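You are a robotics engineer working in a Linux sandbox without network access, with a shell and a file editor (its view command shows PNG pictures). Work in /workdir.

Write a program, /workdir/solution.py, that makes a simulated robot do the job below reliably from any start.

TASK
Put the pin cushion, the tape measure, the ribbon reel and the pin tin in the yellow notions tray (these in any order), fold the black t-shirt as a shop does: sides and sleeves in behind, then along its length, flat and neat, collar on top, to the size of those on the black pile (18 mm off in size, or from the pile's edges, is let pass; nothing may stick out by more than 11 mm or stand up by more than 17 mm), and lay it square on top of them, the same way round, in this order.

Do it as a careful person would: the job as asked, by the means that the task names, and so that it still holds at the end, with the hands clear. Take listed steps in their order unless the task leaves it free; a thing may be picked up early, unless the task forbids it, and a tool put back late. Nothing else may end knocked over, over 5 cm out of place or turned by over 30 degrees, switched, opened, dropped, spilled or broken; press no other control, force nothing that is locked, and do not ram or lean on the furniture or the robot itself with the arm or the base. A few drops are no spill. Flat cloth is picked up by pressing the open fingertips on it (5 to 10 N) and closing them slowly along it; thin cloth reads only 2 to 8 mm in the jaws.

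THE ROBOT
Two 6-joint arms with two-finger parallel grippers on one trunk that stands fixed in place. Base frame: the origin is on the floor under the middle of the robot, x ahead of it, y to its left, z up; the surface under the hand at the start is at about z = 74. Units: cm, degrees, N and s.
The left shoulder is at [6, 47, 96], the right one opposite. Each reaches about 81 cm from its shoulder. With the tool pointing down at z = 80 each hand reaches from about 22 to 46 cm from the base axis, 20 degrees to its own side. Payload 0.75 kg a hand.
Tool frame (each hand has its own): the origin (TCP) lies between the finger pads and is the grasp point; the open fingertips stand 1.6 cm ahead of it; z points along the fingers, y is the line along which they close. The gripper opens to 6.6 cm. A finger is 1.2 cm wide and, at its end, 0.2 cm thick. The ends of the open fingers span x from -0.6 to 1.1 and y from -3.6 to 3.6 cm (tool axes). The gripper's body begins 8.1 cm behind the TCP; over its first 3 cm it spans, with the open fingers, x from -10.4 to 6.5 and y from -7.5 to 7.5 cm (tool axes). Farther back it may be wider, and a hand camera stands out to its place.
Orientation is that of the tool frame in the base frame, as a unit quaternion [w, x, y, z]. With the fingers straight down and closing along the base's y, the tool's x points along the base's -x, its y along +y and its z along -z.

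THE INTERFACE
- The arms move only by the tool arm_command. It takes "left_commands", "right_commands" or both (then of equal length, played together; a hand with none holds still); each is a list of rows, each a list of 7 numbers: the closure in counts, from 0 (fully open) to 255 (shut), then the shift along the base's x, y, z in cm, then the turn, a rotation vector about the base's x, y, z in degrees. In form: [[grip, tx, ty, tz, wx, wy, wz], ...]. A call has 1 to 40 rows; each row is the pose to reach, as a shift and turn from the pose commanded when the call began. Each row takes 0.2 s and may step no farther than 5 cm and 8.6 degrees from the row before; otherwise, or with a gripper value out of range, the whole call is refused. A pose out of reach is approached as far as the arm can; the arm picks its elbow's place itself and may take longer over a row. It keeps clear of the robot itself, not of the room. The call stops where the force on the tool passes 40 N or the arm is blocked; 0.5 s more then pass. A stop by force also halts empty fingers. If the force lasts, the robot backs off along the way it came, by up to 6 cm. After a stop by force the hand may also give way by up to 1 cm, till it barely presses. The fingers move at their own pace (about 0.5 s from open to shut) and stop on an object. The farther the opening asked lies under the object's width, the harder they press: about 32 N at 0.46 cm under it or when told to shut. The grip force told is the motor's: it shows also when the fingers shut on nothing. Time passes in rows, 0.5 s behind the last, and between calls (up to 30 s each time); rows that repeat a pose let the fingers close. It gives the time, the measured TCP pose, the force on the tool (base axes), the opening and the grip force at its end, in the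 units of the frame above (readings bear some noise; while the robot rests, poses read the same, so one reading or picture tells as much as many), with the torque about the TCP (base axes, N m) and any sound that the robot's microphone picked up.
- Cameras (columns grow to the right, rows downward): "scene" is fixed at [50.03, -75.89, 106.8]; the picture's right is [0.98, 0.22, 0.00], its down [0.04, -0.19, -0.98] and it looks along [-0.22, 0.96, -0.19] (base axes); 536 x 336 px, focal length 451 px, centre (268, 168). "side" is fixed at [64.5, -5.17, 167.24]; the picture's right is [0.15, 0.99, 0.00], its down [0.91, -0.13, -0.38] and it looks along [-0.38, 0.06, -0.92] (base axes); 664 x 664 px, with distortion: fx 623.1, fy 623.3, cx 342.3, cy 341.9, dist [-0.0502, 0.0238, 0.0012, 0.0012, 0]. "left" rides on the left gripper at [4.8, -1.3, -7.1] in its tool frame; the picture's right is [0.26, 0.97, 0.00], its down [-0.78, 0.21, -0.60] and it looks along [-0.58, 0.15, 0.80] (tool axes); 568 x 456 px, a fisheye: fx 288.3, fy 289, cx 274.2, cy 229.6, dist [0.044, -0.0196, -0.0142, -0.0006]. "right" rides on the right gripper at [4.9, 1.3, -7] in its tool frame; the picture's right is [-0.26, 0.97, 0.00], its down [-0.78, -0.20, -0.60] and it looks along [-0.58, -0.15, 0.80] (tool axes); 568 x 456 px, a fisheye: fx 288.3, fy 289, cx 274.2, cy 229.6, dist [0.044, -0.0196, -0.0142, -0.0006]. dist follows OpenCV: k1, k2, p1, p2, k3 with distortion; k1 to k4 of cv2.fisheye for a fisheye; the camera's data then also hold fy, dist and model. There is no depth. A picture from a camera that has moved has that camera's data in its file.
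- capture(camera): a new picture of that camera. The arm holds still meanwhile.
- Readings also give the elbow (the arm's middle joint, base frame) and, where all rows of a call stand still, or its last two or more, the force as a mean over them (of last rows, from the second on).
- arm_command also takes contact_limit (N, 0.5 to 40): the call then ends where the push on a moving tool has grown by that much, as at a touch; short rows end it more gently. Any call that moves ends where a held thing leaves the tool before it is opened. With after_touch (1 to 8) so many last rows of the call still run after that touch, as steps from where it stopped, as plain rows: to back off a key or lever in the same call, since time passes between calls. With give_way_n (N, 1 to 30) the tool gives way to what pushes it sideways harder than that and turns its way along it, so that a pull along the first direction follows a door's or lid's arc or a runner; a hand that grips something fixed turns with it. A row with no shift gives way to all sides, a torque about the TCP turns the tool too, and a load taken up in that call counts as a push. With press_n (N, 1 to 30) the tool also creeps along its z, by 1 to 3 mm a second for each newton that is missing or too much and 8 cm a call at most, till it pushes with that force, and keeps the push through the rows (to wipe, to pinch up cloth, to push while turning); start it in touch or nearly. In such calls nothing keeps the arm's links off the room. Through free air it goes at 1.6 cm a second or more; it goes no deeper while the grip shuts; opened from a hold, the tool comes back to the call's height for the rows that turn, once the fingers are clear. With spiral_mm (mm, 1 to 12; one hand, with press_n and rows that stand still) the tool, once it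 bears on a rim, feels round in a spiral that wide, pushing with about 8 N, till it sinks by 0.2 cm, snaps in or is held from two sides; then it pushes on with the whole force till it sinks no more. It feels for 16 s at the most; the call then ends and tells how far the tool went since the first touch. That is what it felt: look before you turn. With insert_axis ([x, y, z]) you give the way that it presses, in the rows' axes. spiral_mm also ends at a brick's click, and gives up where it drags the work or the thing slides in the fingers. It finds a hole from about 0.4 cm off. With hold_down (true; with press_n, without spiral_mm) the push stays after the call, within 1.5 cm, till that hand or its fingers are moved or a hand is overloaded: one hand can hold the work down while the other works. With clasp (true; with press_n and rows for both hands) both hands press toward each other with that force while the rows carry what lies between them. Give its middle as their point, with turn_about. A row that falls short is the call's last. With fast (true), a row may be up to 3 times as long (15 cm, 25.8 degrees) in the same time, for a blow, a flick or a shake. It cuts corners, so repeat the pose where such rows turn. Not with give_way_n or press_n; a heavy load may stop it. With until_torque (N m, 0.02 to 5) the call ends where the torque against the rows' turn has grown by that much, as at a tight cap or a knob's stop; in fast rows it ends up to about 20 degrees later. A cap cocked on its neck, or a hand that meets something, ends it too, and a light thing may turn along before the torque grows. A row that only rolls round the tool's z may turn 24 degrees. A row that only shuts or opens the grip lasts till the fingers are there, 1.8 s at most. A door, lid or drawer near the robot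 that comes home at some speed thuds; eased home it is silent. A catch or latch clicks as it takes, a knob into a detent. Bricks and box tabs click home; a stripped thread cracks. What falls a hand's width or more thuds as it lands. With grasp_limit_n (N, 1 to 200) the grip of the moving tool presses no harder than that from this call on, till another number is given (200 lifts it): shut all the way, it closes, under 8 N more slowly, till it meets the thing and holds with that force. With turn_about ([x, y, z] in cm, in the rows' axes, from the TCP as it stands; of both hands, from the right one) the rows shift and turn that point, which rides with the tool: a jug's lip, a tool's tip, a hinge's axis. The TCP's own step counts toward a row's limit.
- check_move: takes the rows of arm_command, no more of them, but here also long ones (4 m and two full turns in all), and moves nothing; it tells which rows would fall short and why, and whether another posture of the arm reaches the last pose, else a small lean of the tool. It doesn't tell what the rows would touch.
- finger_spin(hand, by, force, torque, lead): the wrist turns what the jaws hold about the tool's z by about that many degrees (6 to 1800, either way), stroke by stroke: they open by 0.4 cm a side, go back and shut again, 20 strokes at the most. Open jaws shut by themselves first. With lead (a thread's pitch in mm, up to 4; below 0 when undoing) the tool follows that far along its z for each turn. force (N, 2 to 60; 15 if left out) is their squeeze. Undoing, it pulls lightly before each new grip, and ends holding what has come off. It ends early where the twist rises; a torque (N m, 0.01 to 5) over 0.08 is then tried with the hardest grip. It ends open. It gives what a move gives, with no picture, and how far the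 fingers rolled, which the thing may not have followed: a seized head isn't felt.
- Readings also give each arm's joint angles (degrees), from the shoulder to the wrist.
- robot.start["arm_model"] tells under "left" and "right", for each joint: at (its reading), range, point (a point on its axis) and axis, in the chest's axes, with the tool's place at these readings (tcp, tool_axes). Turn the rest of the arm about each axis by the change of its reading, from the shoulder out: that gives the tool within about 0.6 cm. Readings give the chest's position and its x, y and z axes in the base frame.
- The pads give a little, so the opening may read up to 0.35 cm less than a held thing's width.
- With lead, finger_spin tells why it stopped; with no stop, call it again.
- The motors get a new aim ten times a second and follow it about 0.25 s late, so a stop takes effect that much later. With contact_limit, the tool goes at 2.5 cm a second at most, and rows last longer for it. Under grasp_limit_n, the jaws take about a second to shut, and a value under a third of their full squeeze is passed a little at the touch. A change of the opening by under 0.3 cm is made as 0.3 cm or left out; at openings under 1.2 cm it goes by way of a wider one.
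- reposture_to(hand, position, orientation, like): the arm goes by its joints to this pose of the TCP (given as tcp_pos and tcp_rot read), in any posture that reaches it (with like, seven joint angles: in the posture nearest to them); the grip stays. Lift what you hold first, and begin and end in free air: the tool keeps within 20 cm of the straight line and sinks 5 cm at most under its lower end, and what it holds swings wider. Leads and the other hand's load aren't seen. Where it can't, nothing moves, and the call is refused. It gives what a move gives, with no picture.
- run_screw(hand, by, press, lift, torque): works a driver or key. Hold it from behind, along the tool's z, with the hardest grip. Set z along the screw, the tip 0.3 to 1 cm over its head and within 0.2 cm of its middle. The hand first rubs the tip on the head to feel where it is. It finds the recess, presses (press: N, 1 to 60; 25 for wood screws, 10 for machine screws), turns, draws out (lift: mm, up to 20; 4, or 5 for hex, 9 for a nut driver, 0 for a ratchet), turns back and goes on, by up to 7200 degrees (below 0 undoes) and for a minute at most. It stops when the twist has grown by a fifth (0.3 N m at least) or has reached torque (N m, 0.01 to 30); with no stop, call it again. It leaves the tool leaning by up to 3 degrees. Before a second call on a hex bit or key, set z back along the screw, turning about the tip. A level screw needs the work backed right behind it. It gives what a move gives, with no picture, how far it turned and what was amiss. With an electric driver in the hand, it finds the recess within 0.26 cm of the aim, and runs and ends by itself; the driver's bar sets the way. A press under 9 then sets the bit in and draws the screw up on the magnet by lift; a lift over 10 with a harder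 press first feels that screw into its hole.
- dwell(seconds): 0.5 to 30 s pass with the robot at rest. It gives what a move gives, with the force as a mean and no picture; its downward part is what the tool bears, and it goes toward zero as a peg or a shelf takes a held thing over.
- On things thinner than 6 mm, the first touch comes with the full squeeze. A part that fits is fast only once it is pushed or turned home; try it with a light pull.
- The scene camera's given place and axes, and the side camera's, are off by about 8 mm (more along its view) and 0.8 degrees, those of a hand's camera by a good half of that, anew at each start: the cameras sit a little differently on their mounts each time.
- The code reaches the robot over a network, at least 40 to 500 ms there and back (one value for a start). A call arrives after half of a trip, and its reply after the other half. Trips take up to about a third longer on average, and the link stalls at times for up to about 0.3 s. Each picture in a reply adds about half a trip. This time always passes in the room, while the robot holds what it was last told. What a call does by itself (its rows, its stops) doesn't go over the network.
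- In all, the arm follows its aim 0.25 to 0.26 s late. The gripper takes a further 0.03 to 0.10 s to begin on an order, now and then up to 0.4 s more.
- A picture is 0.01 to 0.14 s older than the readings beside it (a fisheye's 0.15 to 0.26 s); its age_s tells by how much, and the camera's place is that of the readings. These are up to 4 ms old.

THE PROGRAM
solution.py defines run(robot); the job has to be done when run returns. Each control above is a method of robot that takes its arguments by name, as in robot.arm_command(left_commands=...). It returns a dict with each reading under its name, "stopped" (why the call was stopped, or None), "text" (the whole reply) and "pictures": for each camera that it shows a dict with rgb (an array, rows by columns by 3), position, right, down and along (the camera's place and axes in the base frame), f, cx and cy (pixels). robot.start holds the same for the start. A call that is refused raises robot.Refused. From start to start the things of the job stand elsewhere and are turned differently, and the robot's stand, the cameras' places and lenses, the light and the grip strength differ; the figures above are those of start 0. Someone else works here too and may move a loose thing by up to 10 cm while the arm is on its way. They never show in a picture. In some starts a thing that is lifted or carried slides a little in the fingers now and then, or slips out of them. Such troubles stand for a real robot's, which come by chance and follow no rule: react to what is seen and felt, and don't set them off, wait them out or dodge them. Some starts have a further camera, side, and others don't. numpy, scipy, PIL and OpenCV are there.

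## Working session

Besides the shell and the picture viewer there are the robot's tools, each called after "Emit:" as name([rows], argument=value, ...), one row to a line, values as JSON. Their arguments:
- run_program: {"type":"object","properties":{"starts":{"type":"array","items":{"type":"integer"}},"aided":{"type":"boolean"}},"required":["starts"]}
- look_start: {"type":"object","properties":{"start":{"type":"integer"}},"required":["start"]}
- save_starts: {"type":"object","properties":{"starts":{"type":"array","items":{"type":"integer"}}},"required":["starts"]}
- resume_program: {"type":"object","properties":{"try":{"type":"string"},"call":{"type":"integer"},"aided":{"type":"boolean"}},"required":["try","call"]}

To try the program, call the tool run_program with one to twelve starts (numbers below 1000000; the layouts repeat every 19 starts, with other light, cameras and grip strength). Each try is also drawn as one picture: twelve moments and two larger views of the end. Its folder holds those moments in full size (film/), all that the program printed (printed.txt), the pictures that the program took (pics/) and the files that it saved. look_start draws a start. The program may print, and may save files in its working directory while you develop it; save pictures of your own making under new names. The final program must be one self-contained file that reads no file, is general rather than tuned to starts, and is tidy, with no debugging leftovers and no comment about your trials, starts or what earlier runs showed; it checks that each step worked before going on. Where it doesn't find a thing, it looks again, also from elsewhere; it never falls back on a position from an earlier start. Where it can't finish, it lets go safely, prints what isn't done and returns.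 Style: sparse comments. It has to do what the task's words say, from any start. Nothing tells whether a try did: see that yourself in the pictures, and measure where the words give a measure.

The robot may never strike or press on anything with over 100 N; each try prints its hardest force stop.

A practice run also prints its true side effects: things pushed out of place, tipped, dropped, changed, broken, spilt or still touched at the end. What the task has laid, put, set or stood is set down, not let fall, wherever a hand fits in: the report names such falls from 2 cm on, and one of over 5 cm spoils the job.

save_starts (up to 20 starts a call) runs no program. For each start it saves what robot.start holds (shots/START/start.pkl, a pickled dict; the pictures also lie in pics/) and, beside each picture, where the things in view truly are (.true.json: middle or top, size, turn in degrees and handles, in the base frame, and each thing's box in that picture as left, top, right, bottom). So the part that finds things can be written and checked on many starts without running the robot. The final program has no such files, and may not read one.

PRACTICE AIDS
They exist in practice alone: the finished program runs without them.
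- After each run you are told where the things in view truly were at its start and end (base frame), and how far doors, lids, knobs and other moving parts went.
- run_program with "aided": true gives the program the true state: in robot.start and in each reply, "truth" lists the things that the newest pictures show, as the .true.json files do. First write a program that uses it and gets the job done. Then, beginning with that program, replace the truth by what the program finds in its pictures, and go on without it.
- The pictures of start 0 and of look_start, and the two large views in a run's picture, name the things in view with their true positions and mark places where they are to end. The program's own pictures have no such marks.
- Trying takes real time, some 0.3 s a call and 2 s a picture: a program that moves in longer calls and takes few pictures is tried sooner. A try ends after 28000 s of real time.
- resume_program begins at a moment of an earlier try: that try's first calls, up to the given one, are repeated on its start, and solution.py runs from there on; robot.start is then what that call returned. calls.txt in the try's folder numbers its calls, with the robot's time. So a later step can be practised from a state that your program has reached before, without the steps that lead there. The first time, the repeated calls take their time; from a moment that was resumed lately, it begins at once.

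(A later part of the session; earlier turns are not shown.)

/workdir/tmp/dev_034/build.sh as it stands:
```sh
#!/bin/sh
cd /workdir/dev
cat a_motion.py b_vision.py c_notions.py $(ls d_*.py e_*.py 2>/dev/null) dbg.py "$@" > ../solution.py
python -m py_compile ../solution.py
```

View /workdir/tmp/a.png

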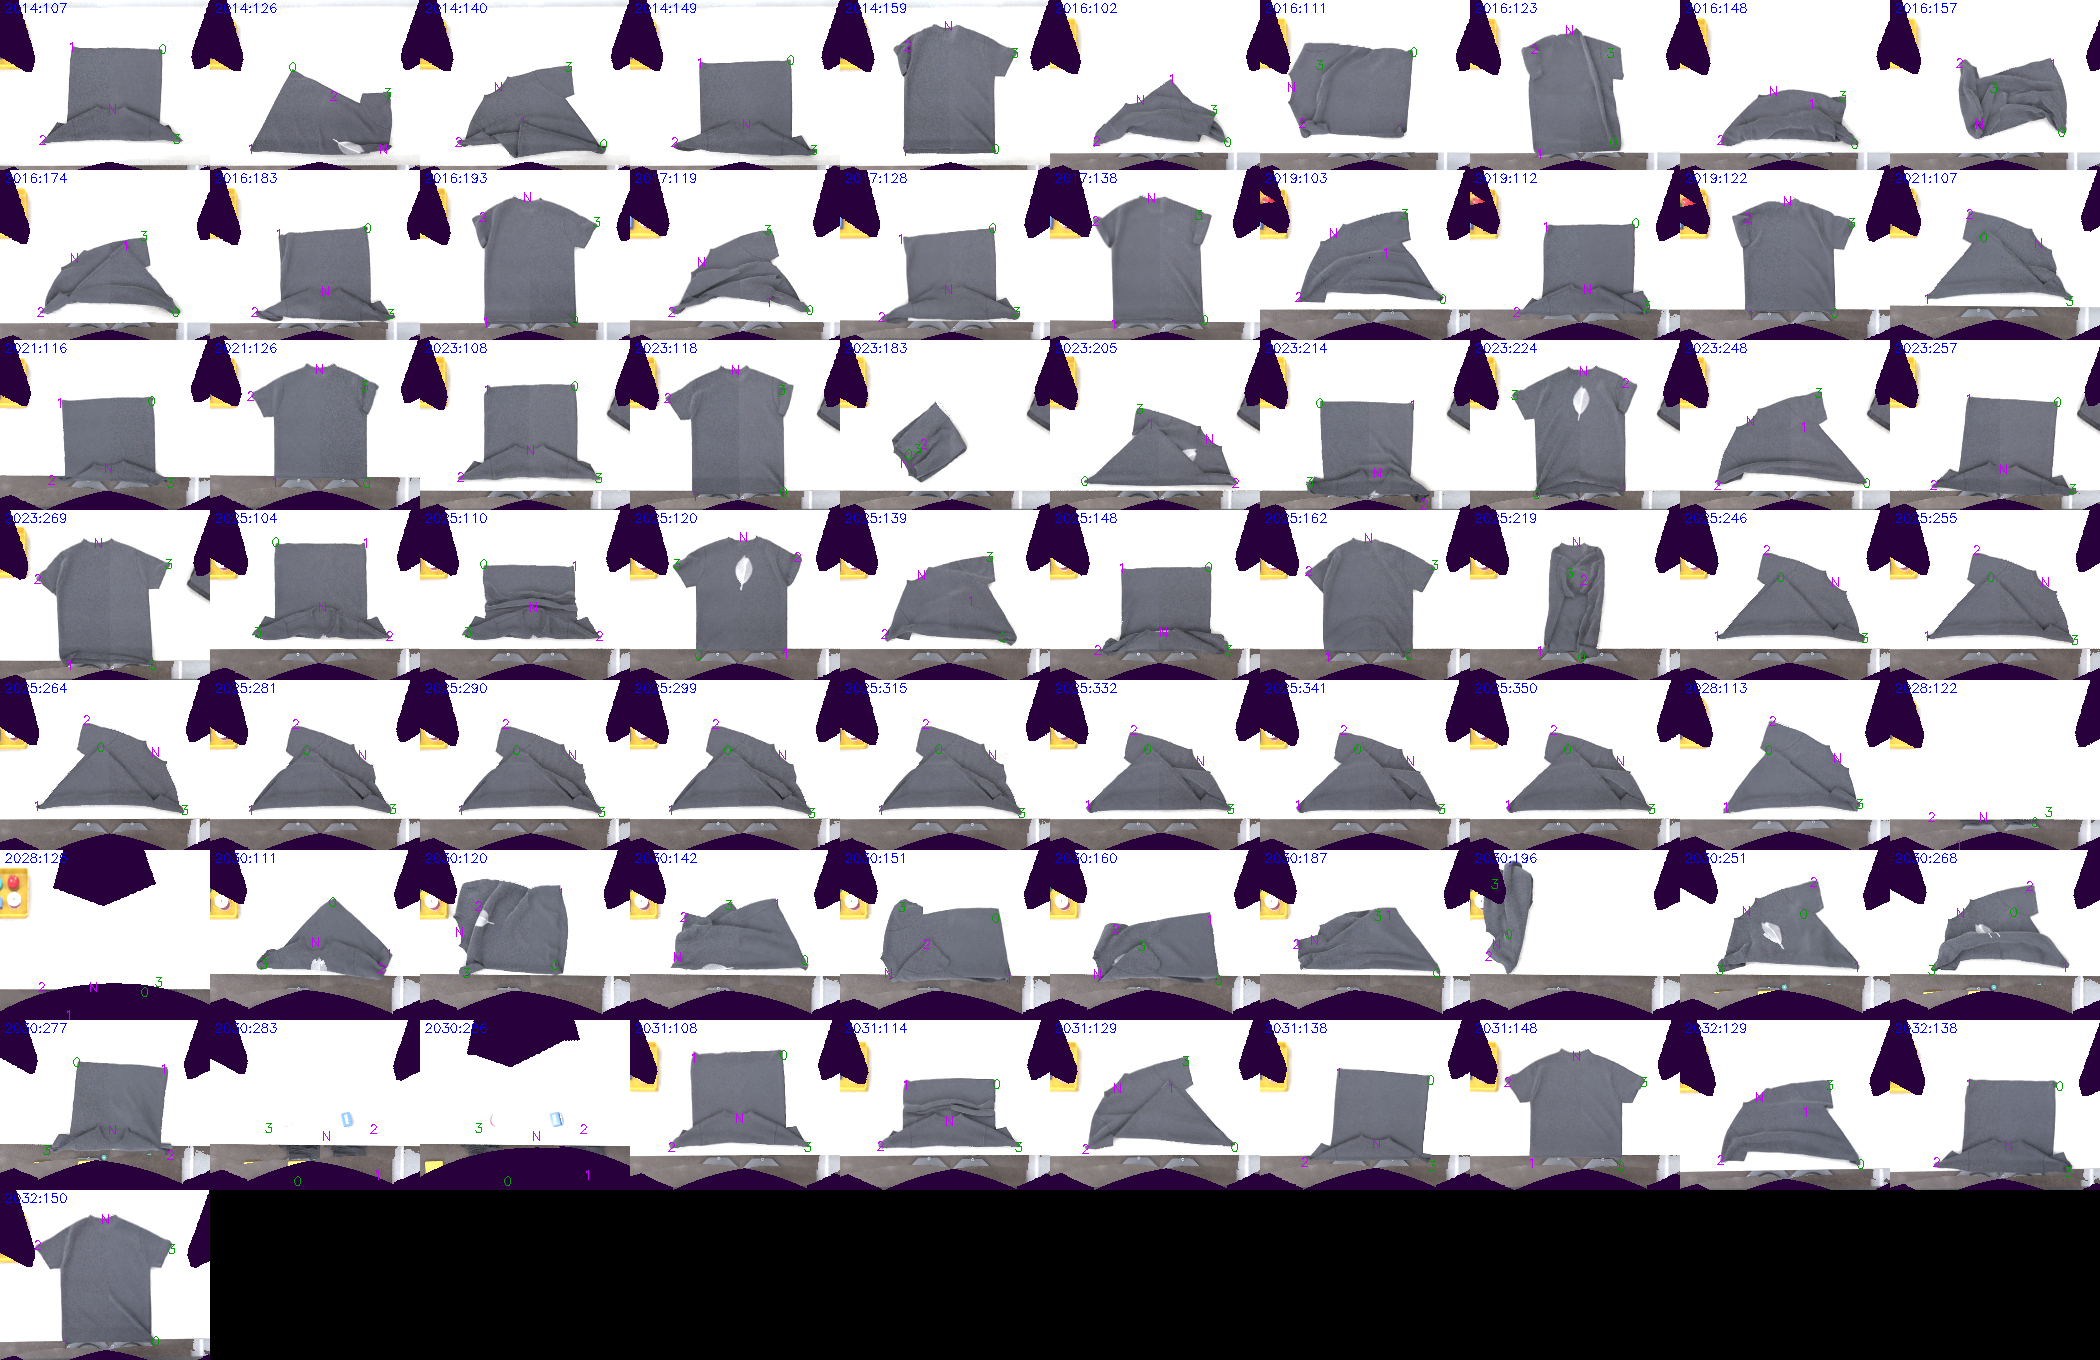

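```bash
cd /workdir; ls dev; wc -l dev/*.py; cat dev/build.sh
```

```text
_resume.py
_var.py
a_motion.py
b_vision.py
base0.py
build.sh
c_notions.py
cal.py
cal2.py
cal3.py
cal4.py
cal5.py
cam.py
d_a_pile.py
d_cloth.py
d_spread.py
dbg.py
e_fold.py
exp1.py
exp10.py
exp11.py
exp12.py
exp13.py
exp14.py
exp15.py
exp16.py
exp17.py
exp18.py
exp19.py
exp2.py
exp20.py
exp21.py
exp22.py
exp23.py
exp24.py
exp25.py
exp26.py
exp27.py
exp28.py
exp29.py
exp3.py
exp4.py
exp5.py
exp6.py
exp7.py
exp8.py
exp9.py
f_main.py
lib10.py
old
old_motion.py
resume.py
tex.py
     2 dev/_resume.py
   125 dev/_var.py
   281 dev/a_motion.py
   217 dev/b_vision.py
    58 dev/base0.py
   249 dev/c_notions.py
    65 dev/cal.py
    27 dev/cal2.py
    59 dev/cal3.py
    38 dev/cal4.py
    45 dev/cal5.py
    39 dev/cam.py
   206 dev/d_a_pile.py
   168 dev/d_cloth.py
   189 dev/d_spread.py
   103 dev/dbg.py
   342 dev/e_fold.py
    49 dev/exp1.py
    82 dev/exp10.py
    26 dev/exp11.py
    45 dev/exp12.py
    34 dev/exp13.py
    40 dev/exp14.py
    30 dev/exp15.py
    21 dev/exp16.py
    20 dev/exp17.py
     9 dev/exp18.py
    29 dev/exp19.py
    23 dev/exp2.py
    22 dev/exp20.py
    42 dev/exp21.py
    19 dev/exp22.py
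    16 dev/exp23.py
    23 dev/exp24.py
    12 dev/exp25.py
    16 dev/exp26.py
   111 dev/exp27.py
    33 dev/exp28.py
    20 dev/exp29.py
    19 dev/exp3.py
    25 dev/exp4.py
    19 dev/exp5.py
    28 dev/exp6.py
    60 dev/exp7.py
    21 dev/exp8.py
    38 dev/exp9.py
    39 dev/f_main.py
    51 dev/lib10.py
   178 dev/old_motion.py
    17 dev/resume.py
    28 dev/tex.py
  3458 total
#!/bin/sh
cd /workdir/dev
cat a_motion.py b_vision.py c_notions.py $(ls d_*.py e_*.py f_*.py 2>/dev/null) dbg.py "$@" > ../solution.py
python -m py_compile ../solution.py
```

```bash
cd /workdir; cat dev/a_motion.py dev/b_vision.py
```

```text
"""Clears the notions into their tray, folds the black t-shirt and lays it on the pile.

Poses are those of the fingertips, in the base frame, in cm and degrees.
"""
from itertools import combinations, product

import cv2
import numpy as np
from scipy import ndimage
from scipy.optimize import least_squares
from scipy.spatial.transform import Rotation as Rot

HANDS = ("left", "right")
SIDE = {"left": 1.0, "right": -1.0}
SHOULDER = {h: np.array([6.0, 47.0 * SIDE[h], 96.0]) for h in HANDS}
UPPER_ARM, FOREARM, HAND, TIP, JAWS = 30.58, 30.0, 20.0, 1.6, 6.6
SOFTNESS = np.array([0, 0.025, 0.009, 0.1, 0.04, 0])
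FRICTION = np.array([0.05, 0.8, 0.35, 0.2, 0.2, 0.1])
OPEN, SHUT = 0.0, 255.0
STILL = (None, None, None)
TABLE = 74.0
UP = np.array([0.0, 0.0, 1.0])
DOWN = Rot.from_matrix(np.diag([-1.0, 1.0, -1.0]))


class Trouble(Exception):
    """A step that could not be done."""


# ---------------------------------------------------------------- geometry

def norm(v):
    return float(np.linalg.norm(v))


def unit(v):
    return np.asarray(v, float) / (norm(v) + 1e-12)


def heading(v):
    return float(np.degrees(np.arctan2(v[1], v[0])))


def along(angle):
    return np.stack([np.cos(np.radians(angle)), np.sin(np.radians(angle))], -1)


def turned(points, angle):
    c, s = along(angle)
    return np.asarray(points, float) @ np.array([[c, s], [-s, c]])


def wrap(angle, period=360.0):
    return (angle + period / 2) % period - period / 2


def at(xy, z):
    return np.array([xy[0], xy[1], z], float)


def other(hand):
    return HANDS[1 - HANDS.index(hand)]


def radial(hand, p):
    return heading(np.asarray(p)[:2] - SHOULDER[hand][:2])


def distance(hand, p):
    return norm(np.asarray(p)[:2] - SHOULDER[hand][:2])


def swing(toward, tilt):
    c, s = along(toward)
    return Rot.from_rotvec(np.radians(tilt) * np.array([s, -c, 0.0]))


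def tool(yaw=0.0, tilt=0.0, toward=None):
    """Fingers down and closing across the heading yaw, then swung by tilt toward a heading."""
    return swing(yaw if toward is None else toward, tilt) * Rot.from_euler("z", yaw, degrees=True) * DOWN


def counts(width):
    return float(np.clip(SHUT * (1 - width / JAWS), OPEN, SHUT))


# ---------------------------------------------------------------- arms

class Posture:
    """The arm's joints for a fingertip pose; spare is the reach left over."""

    def __init__(self, hand, tip, rot):
        x, y, z = rot.as_matrix().T
        shoulder, wrist = SHOULDER[hand], tip - (HAND + TIP) * z
        w = wrist - shoulder
        r, d = np.hypot(w[0], w[1]), norm(w)
        lowest = np.radians(81.0)
        if np.arctan2(r, w[2]) > lowest:
            spare = FOREARM - np.hypot(max(r - UPPER_ARM * np.sin(lowest), 0.0), w[2] - UPPER_ARM * np.cos(lowest))
        else:
            spare = UPPER_ARM + FOREARM - d
        self.spare = min(spare, d - 14.0)
        cos = min((UPPER_ARM ** 2 + d * d - FOREARM ** 2) / (2 * UPPER_ARM * d), 1.0)
        upper = np.arctan2(r, w[2]) - np.arccos(cos)
        out, side = np.array([w[0], w[1], 0.0]) / r, np.array([-w[1], w[0], 0.0]) / r
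        elbow = shoulder + UPPER_ARM * (np.sin(upper) * out + np.cos(upper) * UP)
        fore = unit(wrist - elbow)
        under = fore[2] * out - (fore @ out) * UP
        twist = np.arctan2(z @ side, z @ under)
        hinge = np.cos(twist) * side - np.sin(twist) * under
        roll = np.arctan2(hinge @ x, hinge @ y)
        bend = np.arccos(fore[2]) - upper
        self.angles = np.degrees([np.arctan2(w[1], w[0]), upper, bend, twist, np.arccos(np.clip(fore @ z, -1, 1)), roll])
        self.axes = np.array([UP, side, side, fore, hinge, z])
        self.pivots = np.array([shoulder, shoulder, elbow, wrist, wrist, wrist])
        self.tip, self.rot = tip, rot

    def lack(self, margin=1.2):
        """How far the pose lies outside what the arm does with ease."""
        twist, pitch, roll = self.angles[3:]
        beyond = max(18 - pitch, pitch - 119, 0) + max(abs(twist) - 100, 0) + max(abs(roll) - 165, 0)
        return max(margin - self.spare, 0) + 0.3 * beyond

    def response(self, point):
        """Turn and shift of a point of the hand for one degree of each joint."""
        return np.radians(self.axes.T), np.radians(np.cross(self.axes, point - self.pivots).T)

    def changed(self, by):
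        """The fingertip pose after small changes of the joints."""
        turn, shift = self.response(self.tip)
        return self.tip + shift @ by, Rot.from_rotvec(turn @ by) * self.rot

    def sag(self):
        """How far the soft joints give under the hand's weight."""
        lever = self.tip - self.rot.apply([0, 0, 14.0]) - self.pivots
        return SOFTNESS * (np.cross(lever, -UP) * self.axes).sum(1)


def leaning(hand, tip, rot, margin=1.2):
    """The orientation rot, swung toward or away from the shoulder no more than the reach demands."""
    toward = radial(hand, tip)
    best, least = rot, np.inf
    for tilt in sorted(np.arange(-60.0, 100.0, 1.5), key=abs):
        swung = swing(toward, tilt) * rot
        lack = Posture(hand, tip, swung).lack(margin)
        if lack == 0:
            return swung
        if lack < least:
            best, least = swung, lack
    return best


def between(start, goal, step, turn):
    """Evenly spaced rows from start (left out) to goal, within the given shift and turn."""
    n, turns = 1, {}
    for h, (p, r, _) in goal.items():
        turns[h] = (r * start[h][1].inv()).as_rotvec()
        shift = norm(p - start[h][0]) + TIP * norm(turns[h])
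        n = max(n, int(np.ceil(shift / step)), int(np.ceil(np.degrees(norm(turns[h])) / turn)))
    return [{h: (p + s * (goal[h][0] - p), Rot.from_rotvec(s * turns[h]) * r, g + s * (goal[h][2] - g))
             for h, (p, r, g) in start.items()} for s in np.arange(1, n) / n] + [goal]


class Arms:
    """Moves the fingertips through waypoints, allowing for the joints' offsets, sag and friction."""

    def __init__(self, robot):
        self.robot = robot
        self.reply = robot.start
        self.offsets = {h: np.zeros(6) for h in HANDS}
        self.grip = {h: OPEN for h in HANDS}
        self.aim, self.sent, self.lead, self.unsure = {}, {}, {}, set()
        for h in HANDS:
            self.take_over(h)

    def take_over(self, hand):
        """Goes on from where the hand has got to."""
        posture = Posture(hand, *self.reading(hand))
        self.aim[hand], self.sent[hand] = posture.changed(self.offsets[hand]), posture.changed(-posture.sag())
        self.lead[hand] = np.zeros(6)
        self.unsure.add(hand)

    def pin_down(self, hand):
        """After a move through free air, what the hand misses by tells the pose that was really commanded."""
        tip, rot = Posture(hand, *self.reading(hand)).changed(self.offsets[hand])
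        (aim, aim_rot), (sent, sent_rot) = self.aim[hand], self.sent[hand]
        self.sent[hand] = sent + tip - aim, rot * aim_rot.inv() * sent_rot
        self.unsure.remove(hand)

    def reading(self, hand):
        w, x, y, z = self.reply[hand + "_tcp_rot"]
        rot = Rot.from_quat([x, y, z, w])
        return np.array(self.reply[hand + "_tcp_pos"], float) + rot.apply([0, 0, TIP]), rot

    def tip(self, hand):
        return Posture(hand, *self.reading(hand)).changed(self.offsets[hand])[0]

    def width(self, hand):
        return float(self.reply[hand + "_gripper_width"])

    def force(self, hand):
        return np.array(self.reply[hand + "_force"], float)

    def move(self, paths, step=4.2, turn=7.5, rest=0, lean=True, **options):
        """paths: per hand, waypoints (tip, rot, grip), where None keeps the value before. True if all were reached."""
        rows = [{h: (*self.aim[h], self.grip[h]) for h in paths}]
        for i in range(max(map(len, paths.values()))):
            goal = {}
            for h, path in paths.items():
                point = path[i] if i < len(path) else STILL
                p, r, g = (old if new is None else new for new, old in zip(point, rows[-1][h]))
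                p = np.asarray(p, float)
                goal[h] = (p, leaning(h, p, r) if lean and (point[0] is not None or point[1] is not None) else r, g)
            for row in between(rows[-1], goal, step, turn):
                if lean and row is not goal:
                    row = {h: (p, leaning(h, p, r, 0.6), g) for h, (p, r, g) in row.items()}
                rows += between(rows[-1], row, 4.6, 8.0)
        sent = [{h: (*self.sent[h], self.grip[h]) for h in paths}]
        angles = {h: Posture(h, *self.aim[h]).angles for h in paths}
        for row in rows[1:] + rest * rows[-1:]:
            command = {}
            for h, (p, r, g) in row.items():
                posture = Posture(h, p, r)
                self.lead[h] = np.clip(self.lead[h] + wrap(posture.angles - angles[h]) / 0.3, -1, 1)
                angles[h], self.aim[h] = posture.angles, (p, r)
                command[h] = (*posture.changed(FRICTION * self.lead[h] - posture.sag() - self.offsets[h]), g)
            sent += between(sent[-1], command, 4.95, 8.55)
        done = all(self.play(sent[first:first + 40], options) for first in range(1, len(sent), 40))
        for h in paths:
            if not done:
                self.take_over(h)
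            elif h in self.unsure and self.aim[h][0][2] > TABLE + 9 and norm(self.aim[h][0] - rows[0][h][0]) > 4:
                self.pin_down(h)
        return done

    def play(self, rows, options):
        commands = {}
        for h in rows[0]:
            p0, r0 = self.sent[h]
            tcp0 = p0 - r0.apply([0, 0, TIP])
            commands[h + "_commands"] = [
                np.r_[g, p - r.apply([0, 0, TIP]) - tcp0, (r * r0.inv()).as_rotvec(degrees=True)].tolist()
                for p, r, g in (row[h] for row in rows)]
        self.reply = self.robot.arm_command(**commands, **options)
        done = not self.reply["stopped"] and "out of reach" not in self.reply["text"]
        for h, (p, r, self.grip[h]) in rows[-1].items():
            tip, rot = self.reading(h)
            self.sent[h] = p, r
            done &= norm(tip - p) < 4.5 and (rot * r.inv()).magnitude() < np.radians(11)
        return done

    def go(self, hand, tip=None, rot=None, grip=None, **options):
        return self.move({hand: [(tip, rot, grip)]}, **options)

    def reach(self, hand, tip, rot=None, grip=None, within=0.35):
        """Goes to a place and makes up for what is left of the way."""
        done = self.go(hand, tip, rot, grip, step=3.0)
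        miss = tip - self.tip(hand)
        if done and norm(miss) > within:
            done = self.go(hand, tip + np.clip(miss, -1, 1))
        return done

    def rest(self, hand):
        """Lifts the open hand and brings it to its own side, by the joints if the straight way is barred."""
        tip, rot = np.array([34.0, 32 * SIDE[hand], 104.0]), tool()
        lifted = at(self.aim[hand][0], max(self.aim[hand][0][2], TABLE + 16))
        if not self.move({hand: [(lifted, None, None), (tip, rot, OPEN)]}):
            self.reply = self.robot.reposture_to(
                hand=hand, position=(tip + TIP * UP).tolist(), orientation=np.roll(rot.as_quat(), 1).tolist(),
                like=list(self.robot.start[hand + "_joint angles"]))
            self.take_over(hand)

    def withdraw(self):
        """Sets down whatever the hands hold and takes them clear."""
        for h in HANDS:
            if self.grip[h] == SHUT:
                if self.width(h) > 0.04:
                    self.go(h, at(self.aim[h][0], TABLE + 1), contact_limit=10)
                self.go(h, grip=OPEN)
        for h in sorted(HANDS, key=lambda h: -self.aim[h][0][2]):
            self.rest(h)


# ---------------------------------------------------------------- cameras

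class Chart:
    """A grid over a part of the table, indexed [x, y]."""

    def __init__(self, x0, x1, y0, y1, cell):
        self.origin, self.cell = np.array([x0, y0], float), cell
        self.xy = np.stack(np.meshgrid(np.arange(x0, x1, cell), np.arange(y0, y1, cell), indexing="ij"), -1)
        self.x, self.y = self.xy[..., 0], self.xy[..., 1]

    @classmethod
    def around(cls, p, half, cell):
        return cls(p[0] - half, p[0] + half, p[1] - half, p[1] + half, cell)

    def disc(self, radius):
        n = int(round(radius / self.cell))
        return (np.hypot(*np.mgrid[-n:n + 1, -n:n + 1]) <= n + 0.3).astype(np.uint8)

    def grown(self, mask, by):
        change = cv2.dilate if by > 0 else cv2.erode
        return change(mask.astype(np.uint8), self.disc(abs(by))) > 0

    def area(self, mask):
        return float(mask.sum()) * self.cell ** 2

    def blobs(self, mask, least):
        """The connected parts of a mask with their holes filled, largest first."""
        labels, count = ndimage.label(mask)
        sizes = np.bincount(labels.ravel(), minlength=count + 1)[1:] * self.cell ** 2
        return [ndimage.binary_fill_holes(labels == i + 1) for i in np.argsort(-sizes) if sizes[i] >= least]

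    def box(self, mask):
        """Middle, heading of the longer side, length and width of the smallest rectangle round a mask."""
        middle, (a, b), angle = cv2.minAreaRect(self.xy[mask].astype(np.float32))
        return np.array(middle), wrap(angle + 90 * (b > a), 180), max(a, b) + self.cell, min(a, b) + self.cell

    def sample(self, image, points):
        index = (np.asarray(points, float) - self.origin) / self.cell
        return ndimage.map_coordinates(image.astype(float), np.moveaxis(index, -1, 0), order=1, mode="nearest")


class Picture:
    """A picture from a hand's fisheye camera."""

    def __init__(self, data, hand, tip, rot):
        self.hand, self.rgb = hand, np.ascontiguousarray(data["rgb"])
        self.focal, self.centre = np.array([data["f"], data["fy"]]), np.array([data["cx"], data["cy"]]) - 0.5
        self.lens = np.r_[np.asarray(data["dist"])[::-1], 1.0]
        self.read_place = np.array(data["position"], float)
        self.read_axes = np.array([data["right"], data["down"], data["along"]], float)
        turn, shift = Posture(hand, tip, rot).response(self.read_place)
        mount = rot.as_matrix()
        self.turn, self.shift = np.hstack([turn, np.radians(mount), 0 * mount]), np.hstack([shift, 0 * mount, mount])

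    def correct(self, errors):
        """errors: six joint offsets, then the turn and the shift of the camera on its mount."""
        self.place = self.read_place + self.shift @ errors
        self.axes = Rot.from_rotvec(self.turn @ errors).apply(self.read_axes)

    def prepare(self, errors, clear):
        self.correct(errors)
        self.clear, self.white = clear, np.ones(3, np.float32)
        colour, seen = self.top(Chart(32, 80, -80, 45, 1.5), TABLE)
        colour = colour[seen & (colour.min(-1) > 0.55 * colour.max(-1))]
        if len(colour):
            bright = colour.sum(1)
            self.white = np.median(colour[bright >= 0.7 * np.percentile(bright, 90)], axis=0)
        return self

    def pixels(self, points):
        p = (points - self.place) @ self.axes.T
        r = np.hypot(p[..., 0], p[..., 1]) + 1e-9
        angle = np.arctan2(r, p[..., 2])
        scale = np.where(angle < 1.25, angle * np.polyval(self.lens, angle ** 2), 9.0) / r
        return p[..., :2] * scale[..., None] * self.focal + self.centre

    def rays(self, pixels):
        p = (pixels - self.centre) / self.focal
        angle = r = np.hypot(p[:, 0], p[:, 1]) + 1e-9
        for _ in range(12):
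            angle = r / np.polyval(self.lens, angle ** 2)
        return np.c_[p * (np.sin(angle) / r)[:, None], np.cos(angle)]

    def top(self, chart, z):
        """The view from above of the plane at height z: colours relative to the table's, and what is in sight."""
        uv = self.pixels(np.dstack([chart.xy, np.full(chart.x.shape, z)])).astype(np.float32)
        colour = cv2.remap(self.rgb, uv, None, cv2.INTER_LINEAR).astype(np.float32) / self.white
        return colour, cv2.remap(self.clear, uv, None, cv2.INTER_NEAREST) > 0


def matched_rays(pictures, clear):
    """Pairs of pictures and the rays, in camera axes, of features that both show."""
    sift, features = cv2.SIFT_create(600, contrastThreshold=0.02), []
    for p in pictures:
        points, codes = sift.detectAndCompute(cv2.cvtColor(p.rgb, cv2.COLOR_RGB2GRAY), clear[p.hand])
        if len(points) > 5:
            codes = np.sqrt(codes / codes.sum(1, keepdims=True))
            features.append((pictures.index(p), p.rays(np.array([k.pt for k in points])), codes))
    pairs, rays = [], []
    for (i, rays_i, codes_i), (j, rays_j, codes_j) in combinations(features, 2):
        if norm(pictures[i].read_place - pictures[j].read_place) > 4:
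            gap = np.sqrt(np.maximum(2 - 2 * codes_i @ codes_j.T, 0))
            best = gap.argmin(1)
            first, second = np.partition(gap, 1, axis=1)[:, :2].T
            for k in np.flatnonzero((first < 0.75 * second) & (gap.argmin(0)[best] == np.arange(len(best)))):
                pairs.append((i, j))
                rays.append((rays_i[k], rays_j[best[k]]))
    return np.array(pairs, int).reshape(-1, 2), np.array(rays).reshape(-1, 2, 3)


def fit_errors(pictures, clear):
    """The errors of joints and camera mounts that make matched rays meet, and how many then do."""
    pairs, rays = matched_rays(pictures, clear)
    spread = np.tile([0.5, 0.4, 0.6, 2, 2, 2, 0.4, 0.4, 0.4, 0.3, 0.3, 0.3], 2)

    def misses(errors):
        for p in pictures:
            p.correct(errors.reshape(2, 12)[HANDS.index(p.hand)])
        places, axes = np.array([p.place for p in pictures]), np.array([p.axes for p in pictures])
        a, b = np.einsum("nki,nkij->knj", rays, axes[pairs])
        base = places[pairs[:, 0]] - places[pairs[:, 1]]
        na, nb = np.cross(base, a), np.cross(base, b)
        return pictures[0].focal[0] * (na * b).sum(1) / np.sqrt((na * na + nb * nb).sum(1))

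    def cost(errors, scale):
        miss = misses(errors) / scale
        return np.r_[0.7 * np.sign(miss) * np.sqrt(np.log1p(miss ** 2)), errors / spread]

    errors = np.zeros(24)
    for scale in (8, 4, 2, 1, 0.6):
        errors = least_squares(cost, errors, args=(scale,), max_nfev=6).x
    return dict(zip(HANDS, errors.reshape(2, 12))), int((np.abs(misses(errors)) < 1).sum())


class Eyes:
    """Takes pictures with the hands' cameras, which it first calibrates together with the arms."""

    TOUR = [((38, 52, 104), 10, -5, 10), ((46, 40, 96), -50, 15, 20), ((40, 30, 108), 20, -15, 20),
            ((45, 22, 100), 60, -10, 60), ((30, 18, 94), -20, 25, -20), ((40, 20, 93), -100, 0, 0),
            ((44, 18, 97), -60, -12, -60), ((33, 14, 112), -15, 0, 0)]

    def __init__(self, arms):
        self.arms = arms

    def shot(self, hand):
        return Picture(self.arms.robot.capture(camera=hand)["pictures"][hand], hand, *self.arms.reading(hand))

    def calibrate(self):
        pictures = []
        for lift in (0, 5):
            for (x, y, z), yaw, tilt, toward in self.TOUR:
                self.arms.move({h: [((x, s * y, z + lift), tool(s * yaw, tilt, s * toward), OPEN)]
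                                for h, s in SIDE.items()}, rest=3)
                pictures += [self.shot(h) for h in HANDS]
            self.clear = {h: self.past_fingers([p.rgb for p in pictures if p.hand == h]) for h in HANDS}
            self.errors, matches = fit_errors(pictures, self.clear)
            if matches > 250:
                break
        self.arms.offsets = {h: self.errors[h][:6] for h in HANDS}
        return [p.prepare(self.errors[p.hand], self.clear[p.hand]) for p in pictures]

    @staticmethod
    def past_fingers(images):
        """The pixels that the open fingers and the lens's rim leave free: those are dark in all pictures."""
        grey = [cv2.GaussianBlur(image.max(2), (0, 0), 1.2) for image in images]
        brightest = np.max([g / np.percentile(g, 90) for g in grey], axis=0)
        blind = cv2.dilate((brightest < 0.55).astype(np.uint8), np.ones((9, 9)))
        blind[[0, 1, -2, -1], :] = blind[:, [0, 1, -2, -1]] = 1
        return 1 - blind

    def picture(self, hand):
        return self.shot(hand).prepare(self.errors[hand], self.clear[hand])

    def look(self, poses):
        """Brings the open hands to poses {hand: (tip, rot)} and takes a picture with each."""
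        self.arms.move({h: [(p, r, OPEN)] for h, (p, r) in poses.items()}, rest=2)
        return [self.picture(h) for h in poses]

    def look_at(self, hand, xy, height, yaw):
        """A picture from a camera about that high over the table, with xy between the fingers."""
        return self.look({hand: (at(xy - 0.1 * height * along(yaw), TABLE + height - 9), tool(yaw))})[0]


def shade(colour):
    return colour.mean(-1)


def pale(colour):
    return (shade(colour) > 0.6) & (colour.min(-1) > 0.75 * colour.max(-1))


def dark(colour):
    return (shade(colour) < 0.56) & (colour.max(-1) - colour.min(-1) < 0.17)


def votes(pictures, chart, z, test):
    """For each cell, the share of the pictures that see it in which it passes the test, and their number."""
    views = [p.top(chart, z) for p in pictures]
    count = np.sum([seen for _, seen in views], axis=0)
    return np.sum([test(colour) & seen for colour, seen in views], axis=0) / np.maximum(count, 1), count


def table_edges(pictures):
    """x of the table's near edge and y of its left end."""
    chart = Chart(14, 80, -45, 56, 0.25)
    share, count = votes(pictures, chart, TABLE, lambda colour: ~dark(colour))
    top, seen = (share > 0.6) & (count > 0), count > 0
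    middle = np.abs(chart.y[0]) < 40
    rows = top[:, middle].sum(1) / np.maximum(seen[:, middle].sum(1), 1)
    off = np.flatnonzero((rows < 0.3) & (chart.x[:, 0] < 42))
    near = chart.x[off[-1] + 1, 0] if len(off) else chart.x[0, 0]
    deep = chart.x[:, 0] > near + 4
    columns = top[deep].sum(0) / np.maximum(seen[deep].sum(0), 1)
    off = np.flatnonzero((columns < 0.4) & (chart.y[0] > 30))
    return near, chart.y[0, off[0] if len(off) else -1]
```

```bash
cd /workdir; cat dev/c_notions.py
```

```text
# ---------------------------------------------------------------- notions and tray

def red(c):
    return (c[..., 0] > 2 * c[..., 1:].max(-1)) & (c[..., 0] > 0.3)


def teal(c):
    return (c[..., 1] > 1.45 * c[..., 0]) & (c[..., 2] > 0.8 * c[..., 1]) & (c[..., 2] < 1.13 * c[..., 1]) & (c[..., 1] > 0.3)


def blue(c):
    return (c[..., 2] > 1.2 * c[..., 0]) & (c[..., 2] > 1.13 * c[..., 1]) & (c[..., 2] > 0.45)


def yellow(c):
    return (c[..., 2] < 0.6 * c[..., 1]) & (c[..., 1] > 0.6 * c[..., 0]) & (c[..., 0] > 0.5)


# name: colour, height of the middle of the coloured part, area from above
NOTIONS = {"pin cushion": (red, 2.0, 16.5), "tape measure": (teal, 1.1, 20.0),
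           "ribbon reel": (None, 2.2, 18.0), "pin tin": (blue, 1.0, 17.5)}
TRAY_HALF, TRAY_RIM, TRAY_FLOOR, TRAY_SPOT = 8.5, 3.0, 0.4, 3.4


def reel_in(picture, chart):
    """The reel shows as a small dark hole in a white disc."""
    colour, seen = picture.top(chart, TABLE + NOTIONS["ribbon reel"][1])
    n = len(chart.disc(2.0)) // 2
    radius = np.hypot(*np.mgrid[-n:n + 1, -n:n + 1]) * chart.cell
    hole, rim, disc = radius < 0.35, (radius > 0.7) & (radius < 0.95), (radius > 0.7) & (radius < 1.95)
    grey = shade(colour)
    white = (grey > 0.75) & (colour.min(-1) > 0.75 * colour.max(-1)) & seen
    contrast = cv2.erode(grey, rim.astype(np.uint8)) - cv2.filter2D(grey, -1, hole / hole.sum())
    contrast[~seen | (cv2.filter2D(white.astype(np.float32), -1, disc / disc.sum()) < 0.85)] = 0
    if contrast.max() < 0.15:
        return None
    peak = chart.xy.reshape(-1, 2)[contrast.argmax()]
    near = (np.linalg.norm(chart.xy - peak, axis=-1) < 0.6) & (contrast > 0.5 * contrast.max())
    return chart.xy[near].mean(0), 0.0


def notion_in(picture, chart, name):
    test, height, area = NOTIONS[name]
    if test is None:
        return reel_in(picture, chart)
    colour, seen = picture.top(chart, TABLE + height)
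    patch = chart.grown(chart.grown(test(colour) & seen, 0.6), -0.6)
    for blob in chart.blobs(patch, 0.4 * area):
        if 0.65 * area < chart.area(blob) < 2.2 * area and seen[chart.grown(blob, 0.3)].all():
            return chart.xy[blob].mean(0), chart.box(blob)[1]
    return None


def tray_in(picture, chart):
    colour, seen = picture.top(chart, TABLE + TRAY_RIM / 2)
    for blob in chart.blobs(yellow(colour) & seen, 100)[:1]:
        middle, yaw, length, width = chart.box(blob)
        if 2 * TRAY_HALF - 0.8 < width and length < 2 * TRAY_HALF + 3.5 and chart.area(blob) > 0.8 * length * width:
            return middle, yaw
    return None


def best_sighting(pictures, find):
    """Of what find() makes of each picture, that which was seen most nearly from above."""
    found = [(p, find(p)) for p in pictures]
    found = [(norm(p.place[:2] - f[0]) / (p.place[2] - TABLE), f) for p, f in found if f]
    if len(found) > 2:
        middle = np.median([f[0] for _, f in found], axis=0)
        found = [item for item in found if norm(item[1][0] - middle) < 3] or found
    return min(found, key=lambda item: item[0])[1] if found else None


def off_square(points, middle, yaw, half):
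    """Distance of points from a square; negative inside."""
    d = np.abs(turned(np.asarray(points) - middle, -yaw)) - half
    return np.linalg.norm(np.maximum(d, 0), axis=-1) + np.minimum(d.max(-1), 0)


class Notions:
    """The left hand's work: notions into the tray, and the tray out of the shirt's way and back."""

    hand = "left"

    def __init__(self, arms, eyes, pictures, near, left_end):
        self.arms, self.eyes = arms, eyes
        self.chart = Chart(near, near + 58, -25, left_end, 0.2)
        self.aside = left_end - TRAY_HALF - 1.5
        self.things = {n: best_sighting(pictures, lambda p: notion_in(p, self.chart, n)) for n in NOTIONS}
        self.tray = best_sighting(pictures, lambda p: tray_in(p, self.chart))
        self.home = None

    def search(self, what, find, guess):
        """Looks where a thing was last seen, then from elsewhere."""
        views = [] if guess is None else [(guess[0], 30, radial(self.hand, guess[0]) + 20), (guess[0], 36, -5)]
        views += [((42, 12), 40, -15), ((55, 28), 38, -10), ((36, 30), 40, 10), ((56, 6), 38, -40)]
        for xy, height, yaw in views:
            found = find(self.eyes.look_at(self.hand, np.array(xy, float), height, yaw))
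            if found:
                return found
        raise Trouble("the %s is not to be seen" % what)

    def find(self, name):
        self.things[name] = self.search(name, lambda p: notion_in(p, self.chart, name), self.things[name])
        return self.things[name]

    def find_tray(self):
        middle, yaw = self.search("tray", lambda p: tray_in(p, self.chart), self.tray)
        known = self.tray[1] if self.tray else 0.0
        self.tray_moved((middle, known + wrap(yaw - known, 90)))
        self.home = self.home or self.tray

    def tray_moved(self, tray):
        """Notes the tray's new place, and that of the notions in it."""
        if self.home:
            turn = tray[1] - self.tray[1]
            for name in filter(self.in_tray, NOTIONS):
                xy, axis = self.things[name]
                self.things[name] = tray[0] + turned(xy - self.tray[0], turn), axis + turn
        self.tray = tray

    def in_tray(self, name):
        return self.things[name] is not None and off_square(self.things[name][0], *self.tray, TRAY_HALF) < -1.5

    def loose(self):
        return [n for n in NOTIONS if not self.in_tray(n)]

    def clear_away(self, aside=True):
        self.find_tray()
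        for name in NOTIONS:
            if self.things[name] is None:
                self.find(name)
        for _ in range(12):
            blocking = self.make_room() if aside else []
            if not self.loose():
                picture = self.eyes.look_at(self.hand, self.tray[0], 30, radial(self.hand, self.tray[0]) + 15)
                for name in NOTIONS:
                    self.things[name] = notion_in(picture, self.chart, name) or self.find(name)
            if self.loose():
                self.put_in_tray((blocking or self.loose())[0])
            elif not blocking:
                return
        raise Trouble("not in the tray: " + ", ".join(self.loose()))

    def make_room(self):
        """Slides the tray to the far left, unless notions lie in the way: those are returned."""
        middle, yaw = self.tray
        if middle[1] > min(self.aside, 38) - 2.5 and abs(wrap(yaw, 90)) < 15 and middle[0] > 57:
            return []
        blocking = None
        for x in (64, 66, 62, 68, 60):
            goal, turn = np.array([x, min(self.aside, 40)]), wrap(-yaw, 90)
            swept = [(middle + s * (goal - middle), yaw + s * turn) for s in np.linspace(0.1, 1, 10)]
            blocking = [n for n in self.loose() if min(off_square(self.things[n][0], *t, TRAY_HALF) for t in swept) < 3.2]
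            if not blocking:
                self.slide_tray(goal, yaw + turn, 2.0)
                break
        return blocking

    def put_back_tray(self):
        if self.home:
            self.find_tray()
            self.slide_tray(*self.home, 1.5)

    def slide_tray(self, goal, goal_yaw, within):
        hand, arms = self.hand, self.arms
        for _ in range(4):
            middle, yaw = self.tray
            turn = goal_yaw - yaw
            if norm(goal - middle) < within and abs(turn) < 8:
                return
            walls = [(middle + 8.3 * along(n), goal + 8.3 * along(n + turn), n) for n in yaw + 90 * np.arange(4)]
            start, end, normal = min(walls, key=lambda w: max(distance(hand, w[0]), distance(hand, w[1])))
            closing = radial(hand, start) + wrap(normal + 90 - radial(hand, start), 180)
            z, spin = TABLE + 1.0, Rot.from_euler("z", turn, degrees=True)
            rot = leaning(hand, at(start, z), tool(closing))
            rot = spin.inv() * leaning(hand, at(end, z), spin * rot)
            arms.go(hand, at(start, z + 6), rot, counts(2.6))
            arms.reach(hand, at(start, z))
            arms.go(hand, grip=SHUT, grasp_limit_n=200)
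            if 0.05 < arms.width(hand) < 1.5:
                arms.go(hand, at(end, z + 0.6), spin * rot, step=1.6, turn=3)
                arms.reach(hand, at(end, z))
                self.tray_moved((goal, goal_yaw))
            arms.go(hand, grip=counts(2.6))
            arms.go(hand, arms.aim[hand][0] + 7 * UP)
            self.find_tray()
        if norm(goal - self.tray[0]) > 2.5 * within or abs(goal_yaw - self.tray[1]) > 22:
            raise Trouble("the tray could not be slid to its place")

    def free_spot(self):
        """The farthest free quarter of the tray that the hand reaches."""
        middle, yaw = self.tray
        taken = [self.things[n][0] for n in NOTIONS if self.in_tray(n)]
        spots = [middle + turned([TRAY_SPOT, TRAY_SPOT], yaw + 90 * k) for k in range(4)]
        room = [min([norm(s - t) for t in taken] + [5.5]) for s in spots]
        reach = [distance(self.hand, s) for s in spots]
        return spots[max(range(4), key=lambda k: (reach[k] < 67, room[k], reach[k]))]

    def grasp_for(self, name, spot):
        """Yaw and tilt of the tool that keep the fingers off the neighbours and reach both places."""
        hand = self.hand
        xy, axis = self.things[name]
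        outward = radial(hand, xy)
        turns = wrap(axis - outward, 90) + np.array([0, -90, 90]) if name == "pin tin" else np.arange(-90, 91, 10)
        others = [self.things[n][0] for n in NOTIONS if n != name]
        options = []
        for yaw in outward + turns:
            fingers = xy + np.outer([-4.3, 4.3], along(yaw + 90))
            room = min([norm(f - o) - 2.7 for f in fingers for o in others] + [*off_square(fingers, *self.tray, TRAY_HALF), 1.8])
            for tilt in range(0, 36, 3):
                poses = (at(xy, TABLE), tool(yaw, tilt)), (at(spot, TABLE), tool(radial(hand, spot), tilt))
                lack = sum(Posture(hand, *pose).lack(1.6) for pose in poses)
                options.append((lack - room + 0.004 * abs(yaw - outward) + 0.02 * tilt, yaw, tilt))
        return min(options)[1:]

    def put_in_tray(self, name):
        hand, arms = self.hand, self.arms
        spot, z = self.free_spot(), TABLE + 0.55
        for _ in range(4):
            before = self.things[name][0]
            yaw, tilt = self.grasp_for(name, spot)
            back = -tool(yaw, tilt).apply([0, 0, 1.0])
            picture, = self.eyes.look({hand: (at(before, z) + 10 * back, tool(yaw, tilt))})
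            self.things[name] = notion_in(picture, Chart.around(before, 14, 0.1), name) or self.find(name)
            if norm(self.things[name][0] - before) < 1.5:
                break
        if self.in_tray(name):
            return
        yaw, tilt = self.grasp_for(name, spot)
        ahead = 0.6 * np.tan(np.radians(tilt))
        grasp = at(self.things[name][0] + ahead * along(yaw), z + 0.01 * tilt)
        arms.reach(hand, grasp + 3.5 * UP, tool(yaw, tilt))
        arms.go(hand, arms.aim[hand][0] - 3.5 * UP, step=2)
        arms.go(hand, grip=SHUT, grasp_limit_n=22)
        width, height = arms.width(hand), arms.tip(hand)[2]
        if 2.8 < width < 5.8:
            yaw = radial(hand, spot)
            goal = at(spot + ahead * along(yaw), height + TRAY_FLOOR)
            over = height + TRAY_RIM + 1.2
            carried = arms.move({hand: [(at(grasp, over), None, None), (at(goal, over), tool(yaw, tilt), None)]}, step=3.2)
            if carried and arms.width(hand) > 2.5:
                arms.go(hand, goal - 0.15 * UP, step=2)
                self.things[name] = spot, 0.0
            elif arms.width(hand) > 2.5:
                arms.go(hand, at(arms.tip(hand), height), contact_limit=8)
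        arms.go(hand, grip=counts(width + 1.2) if width > 2.8 else OPEN)
        arms.go(hand, at(arms.aim[hand][0], TABLE + 9))
```

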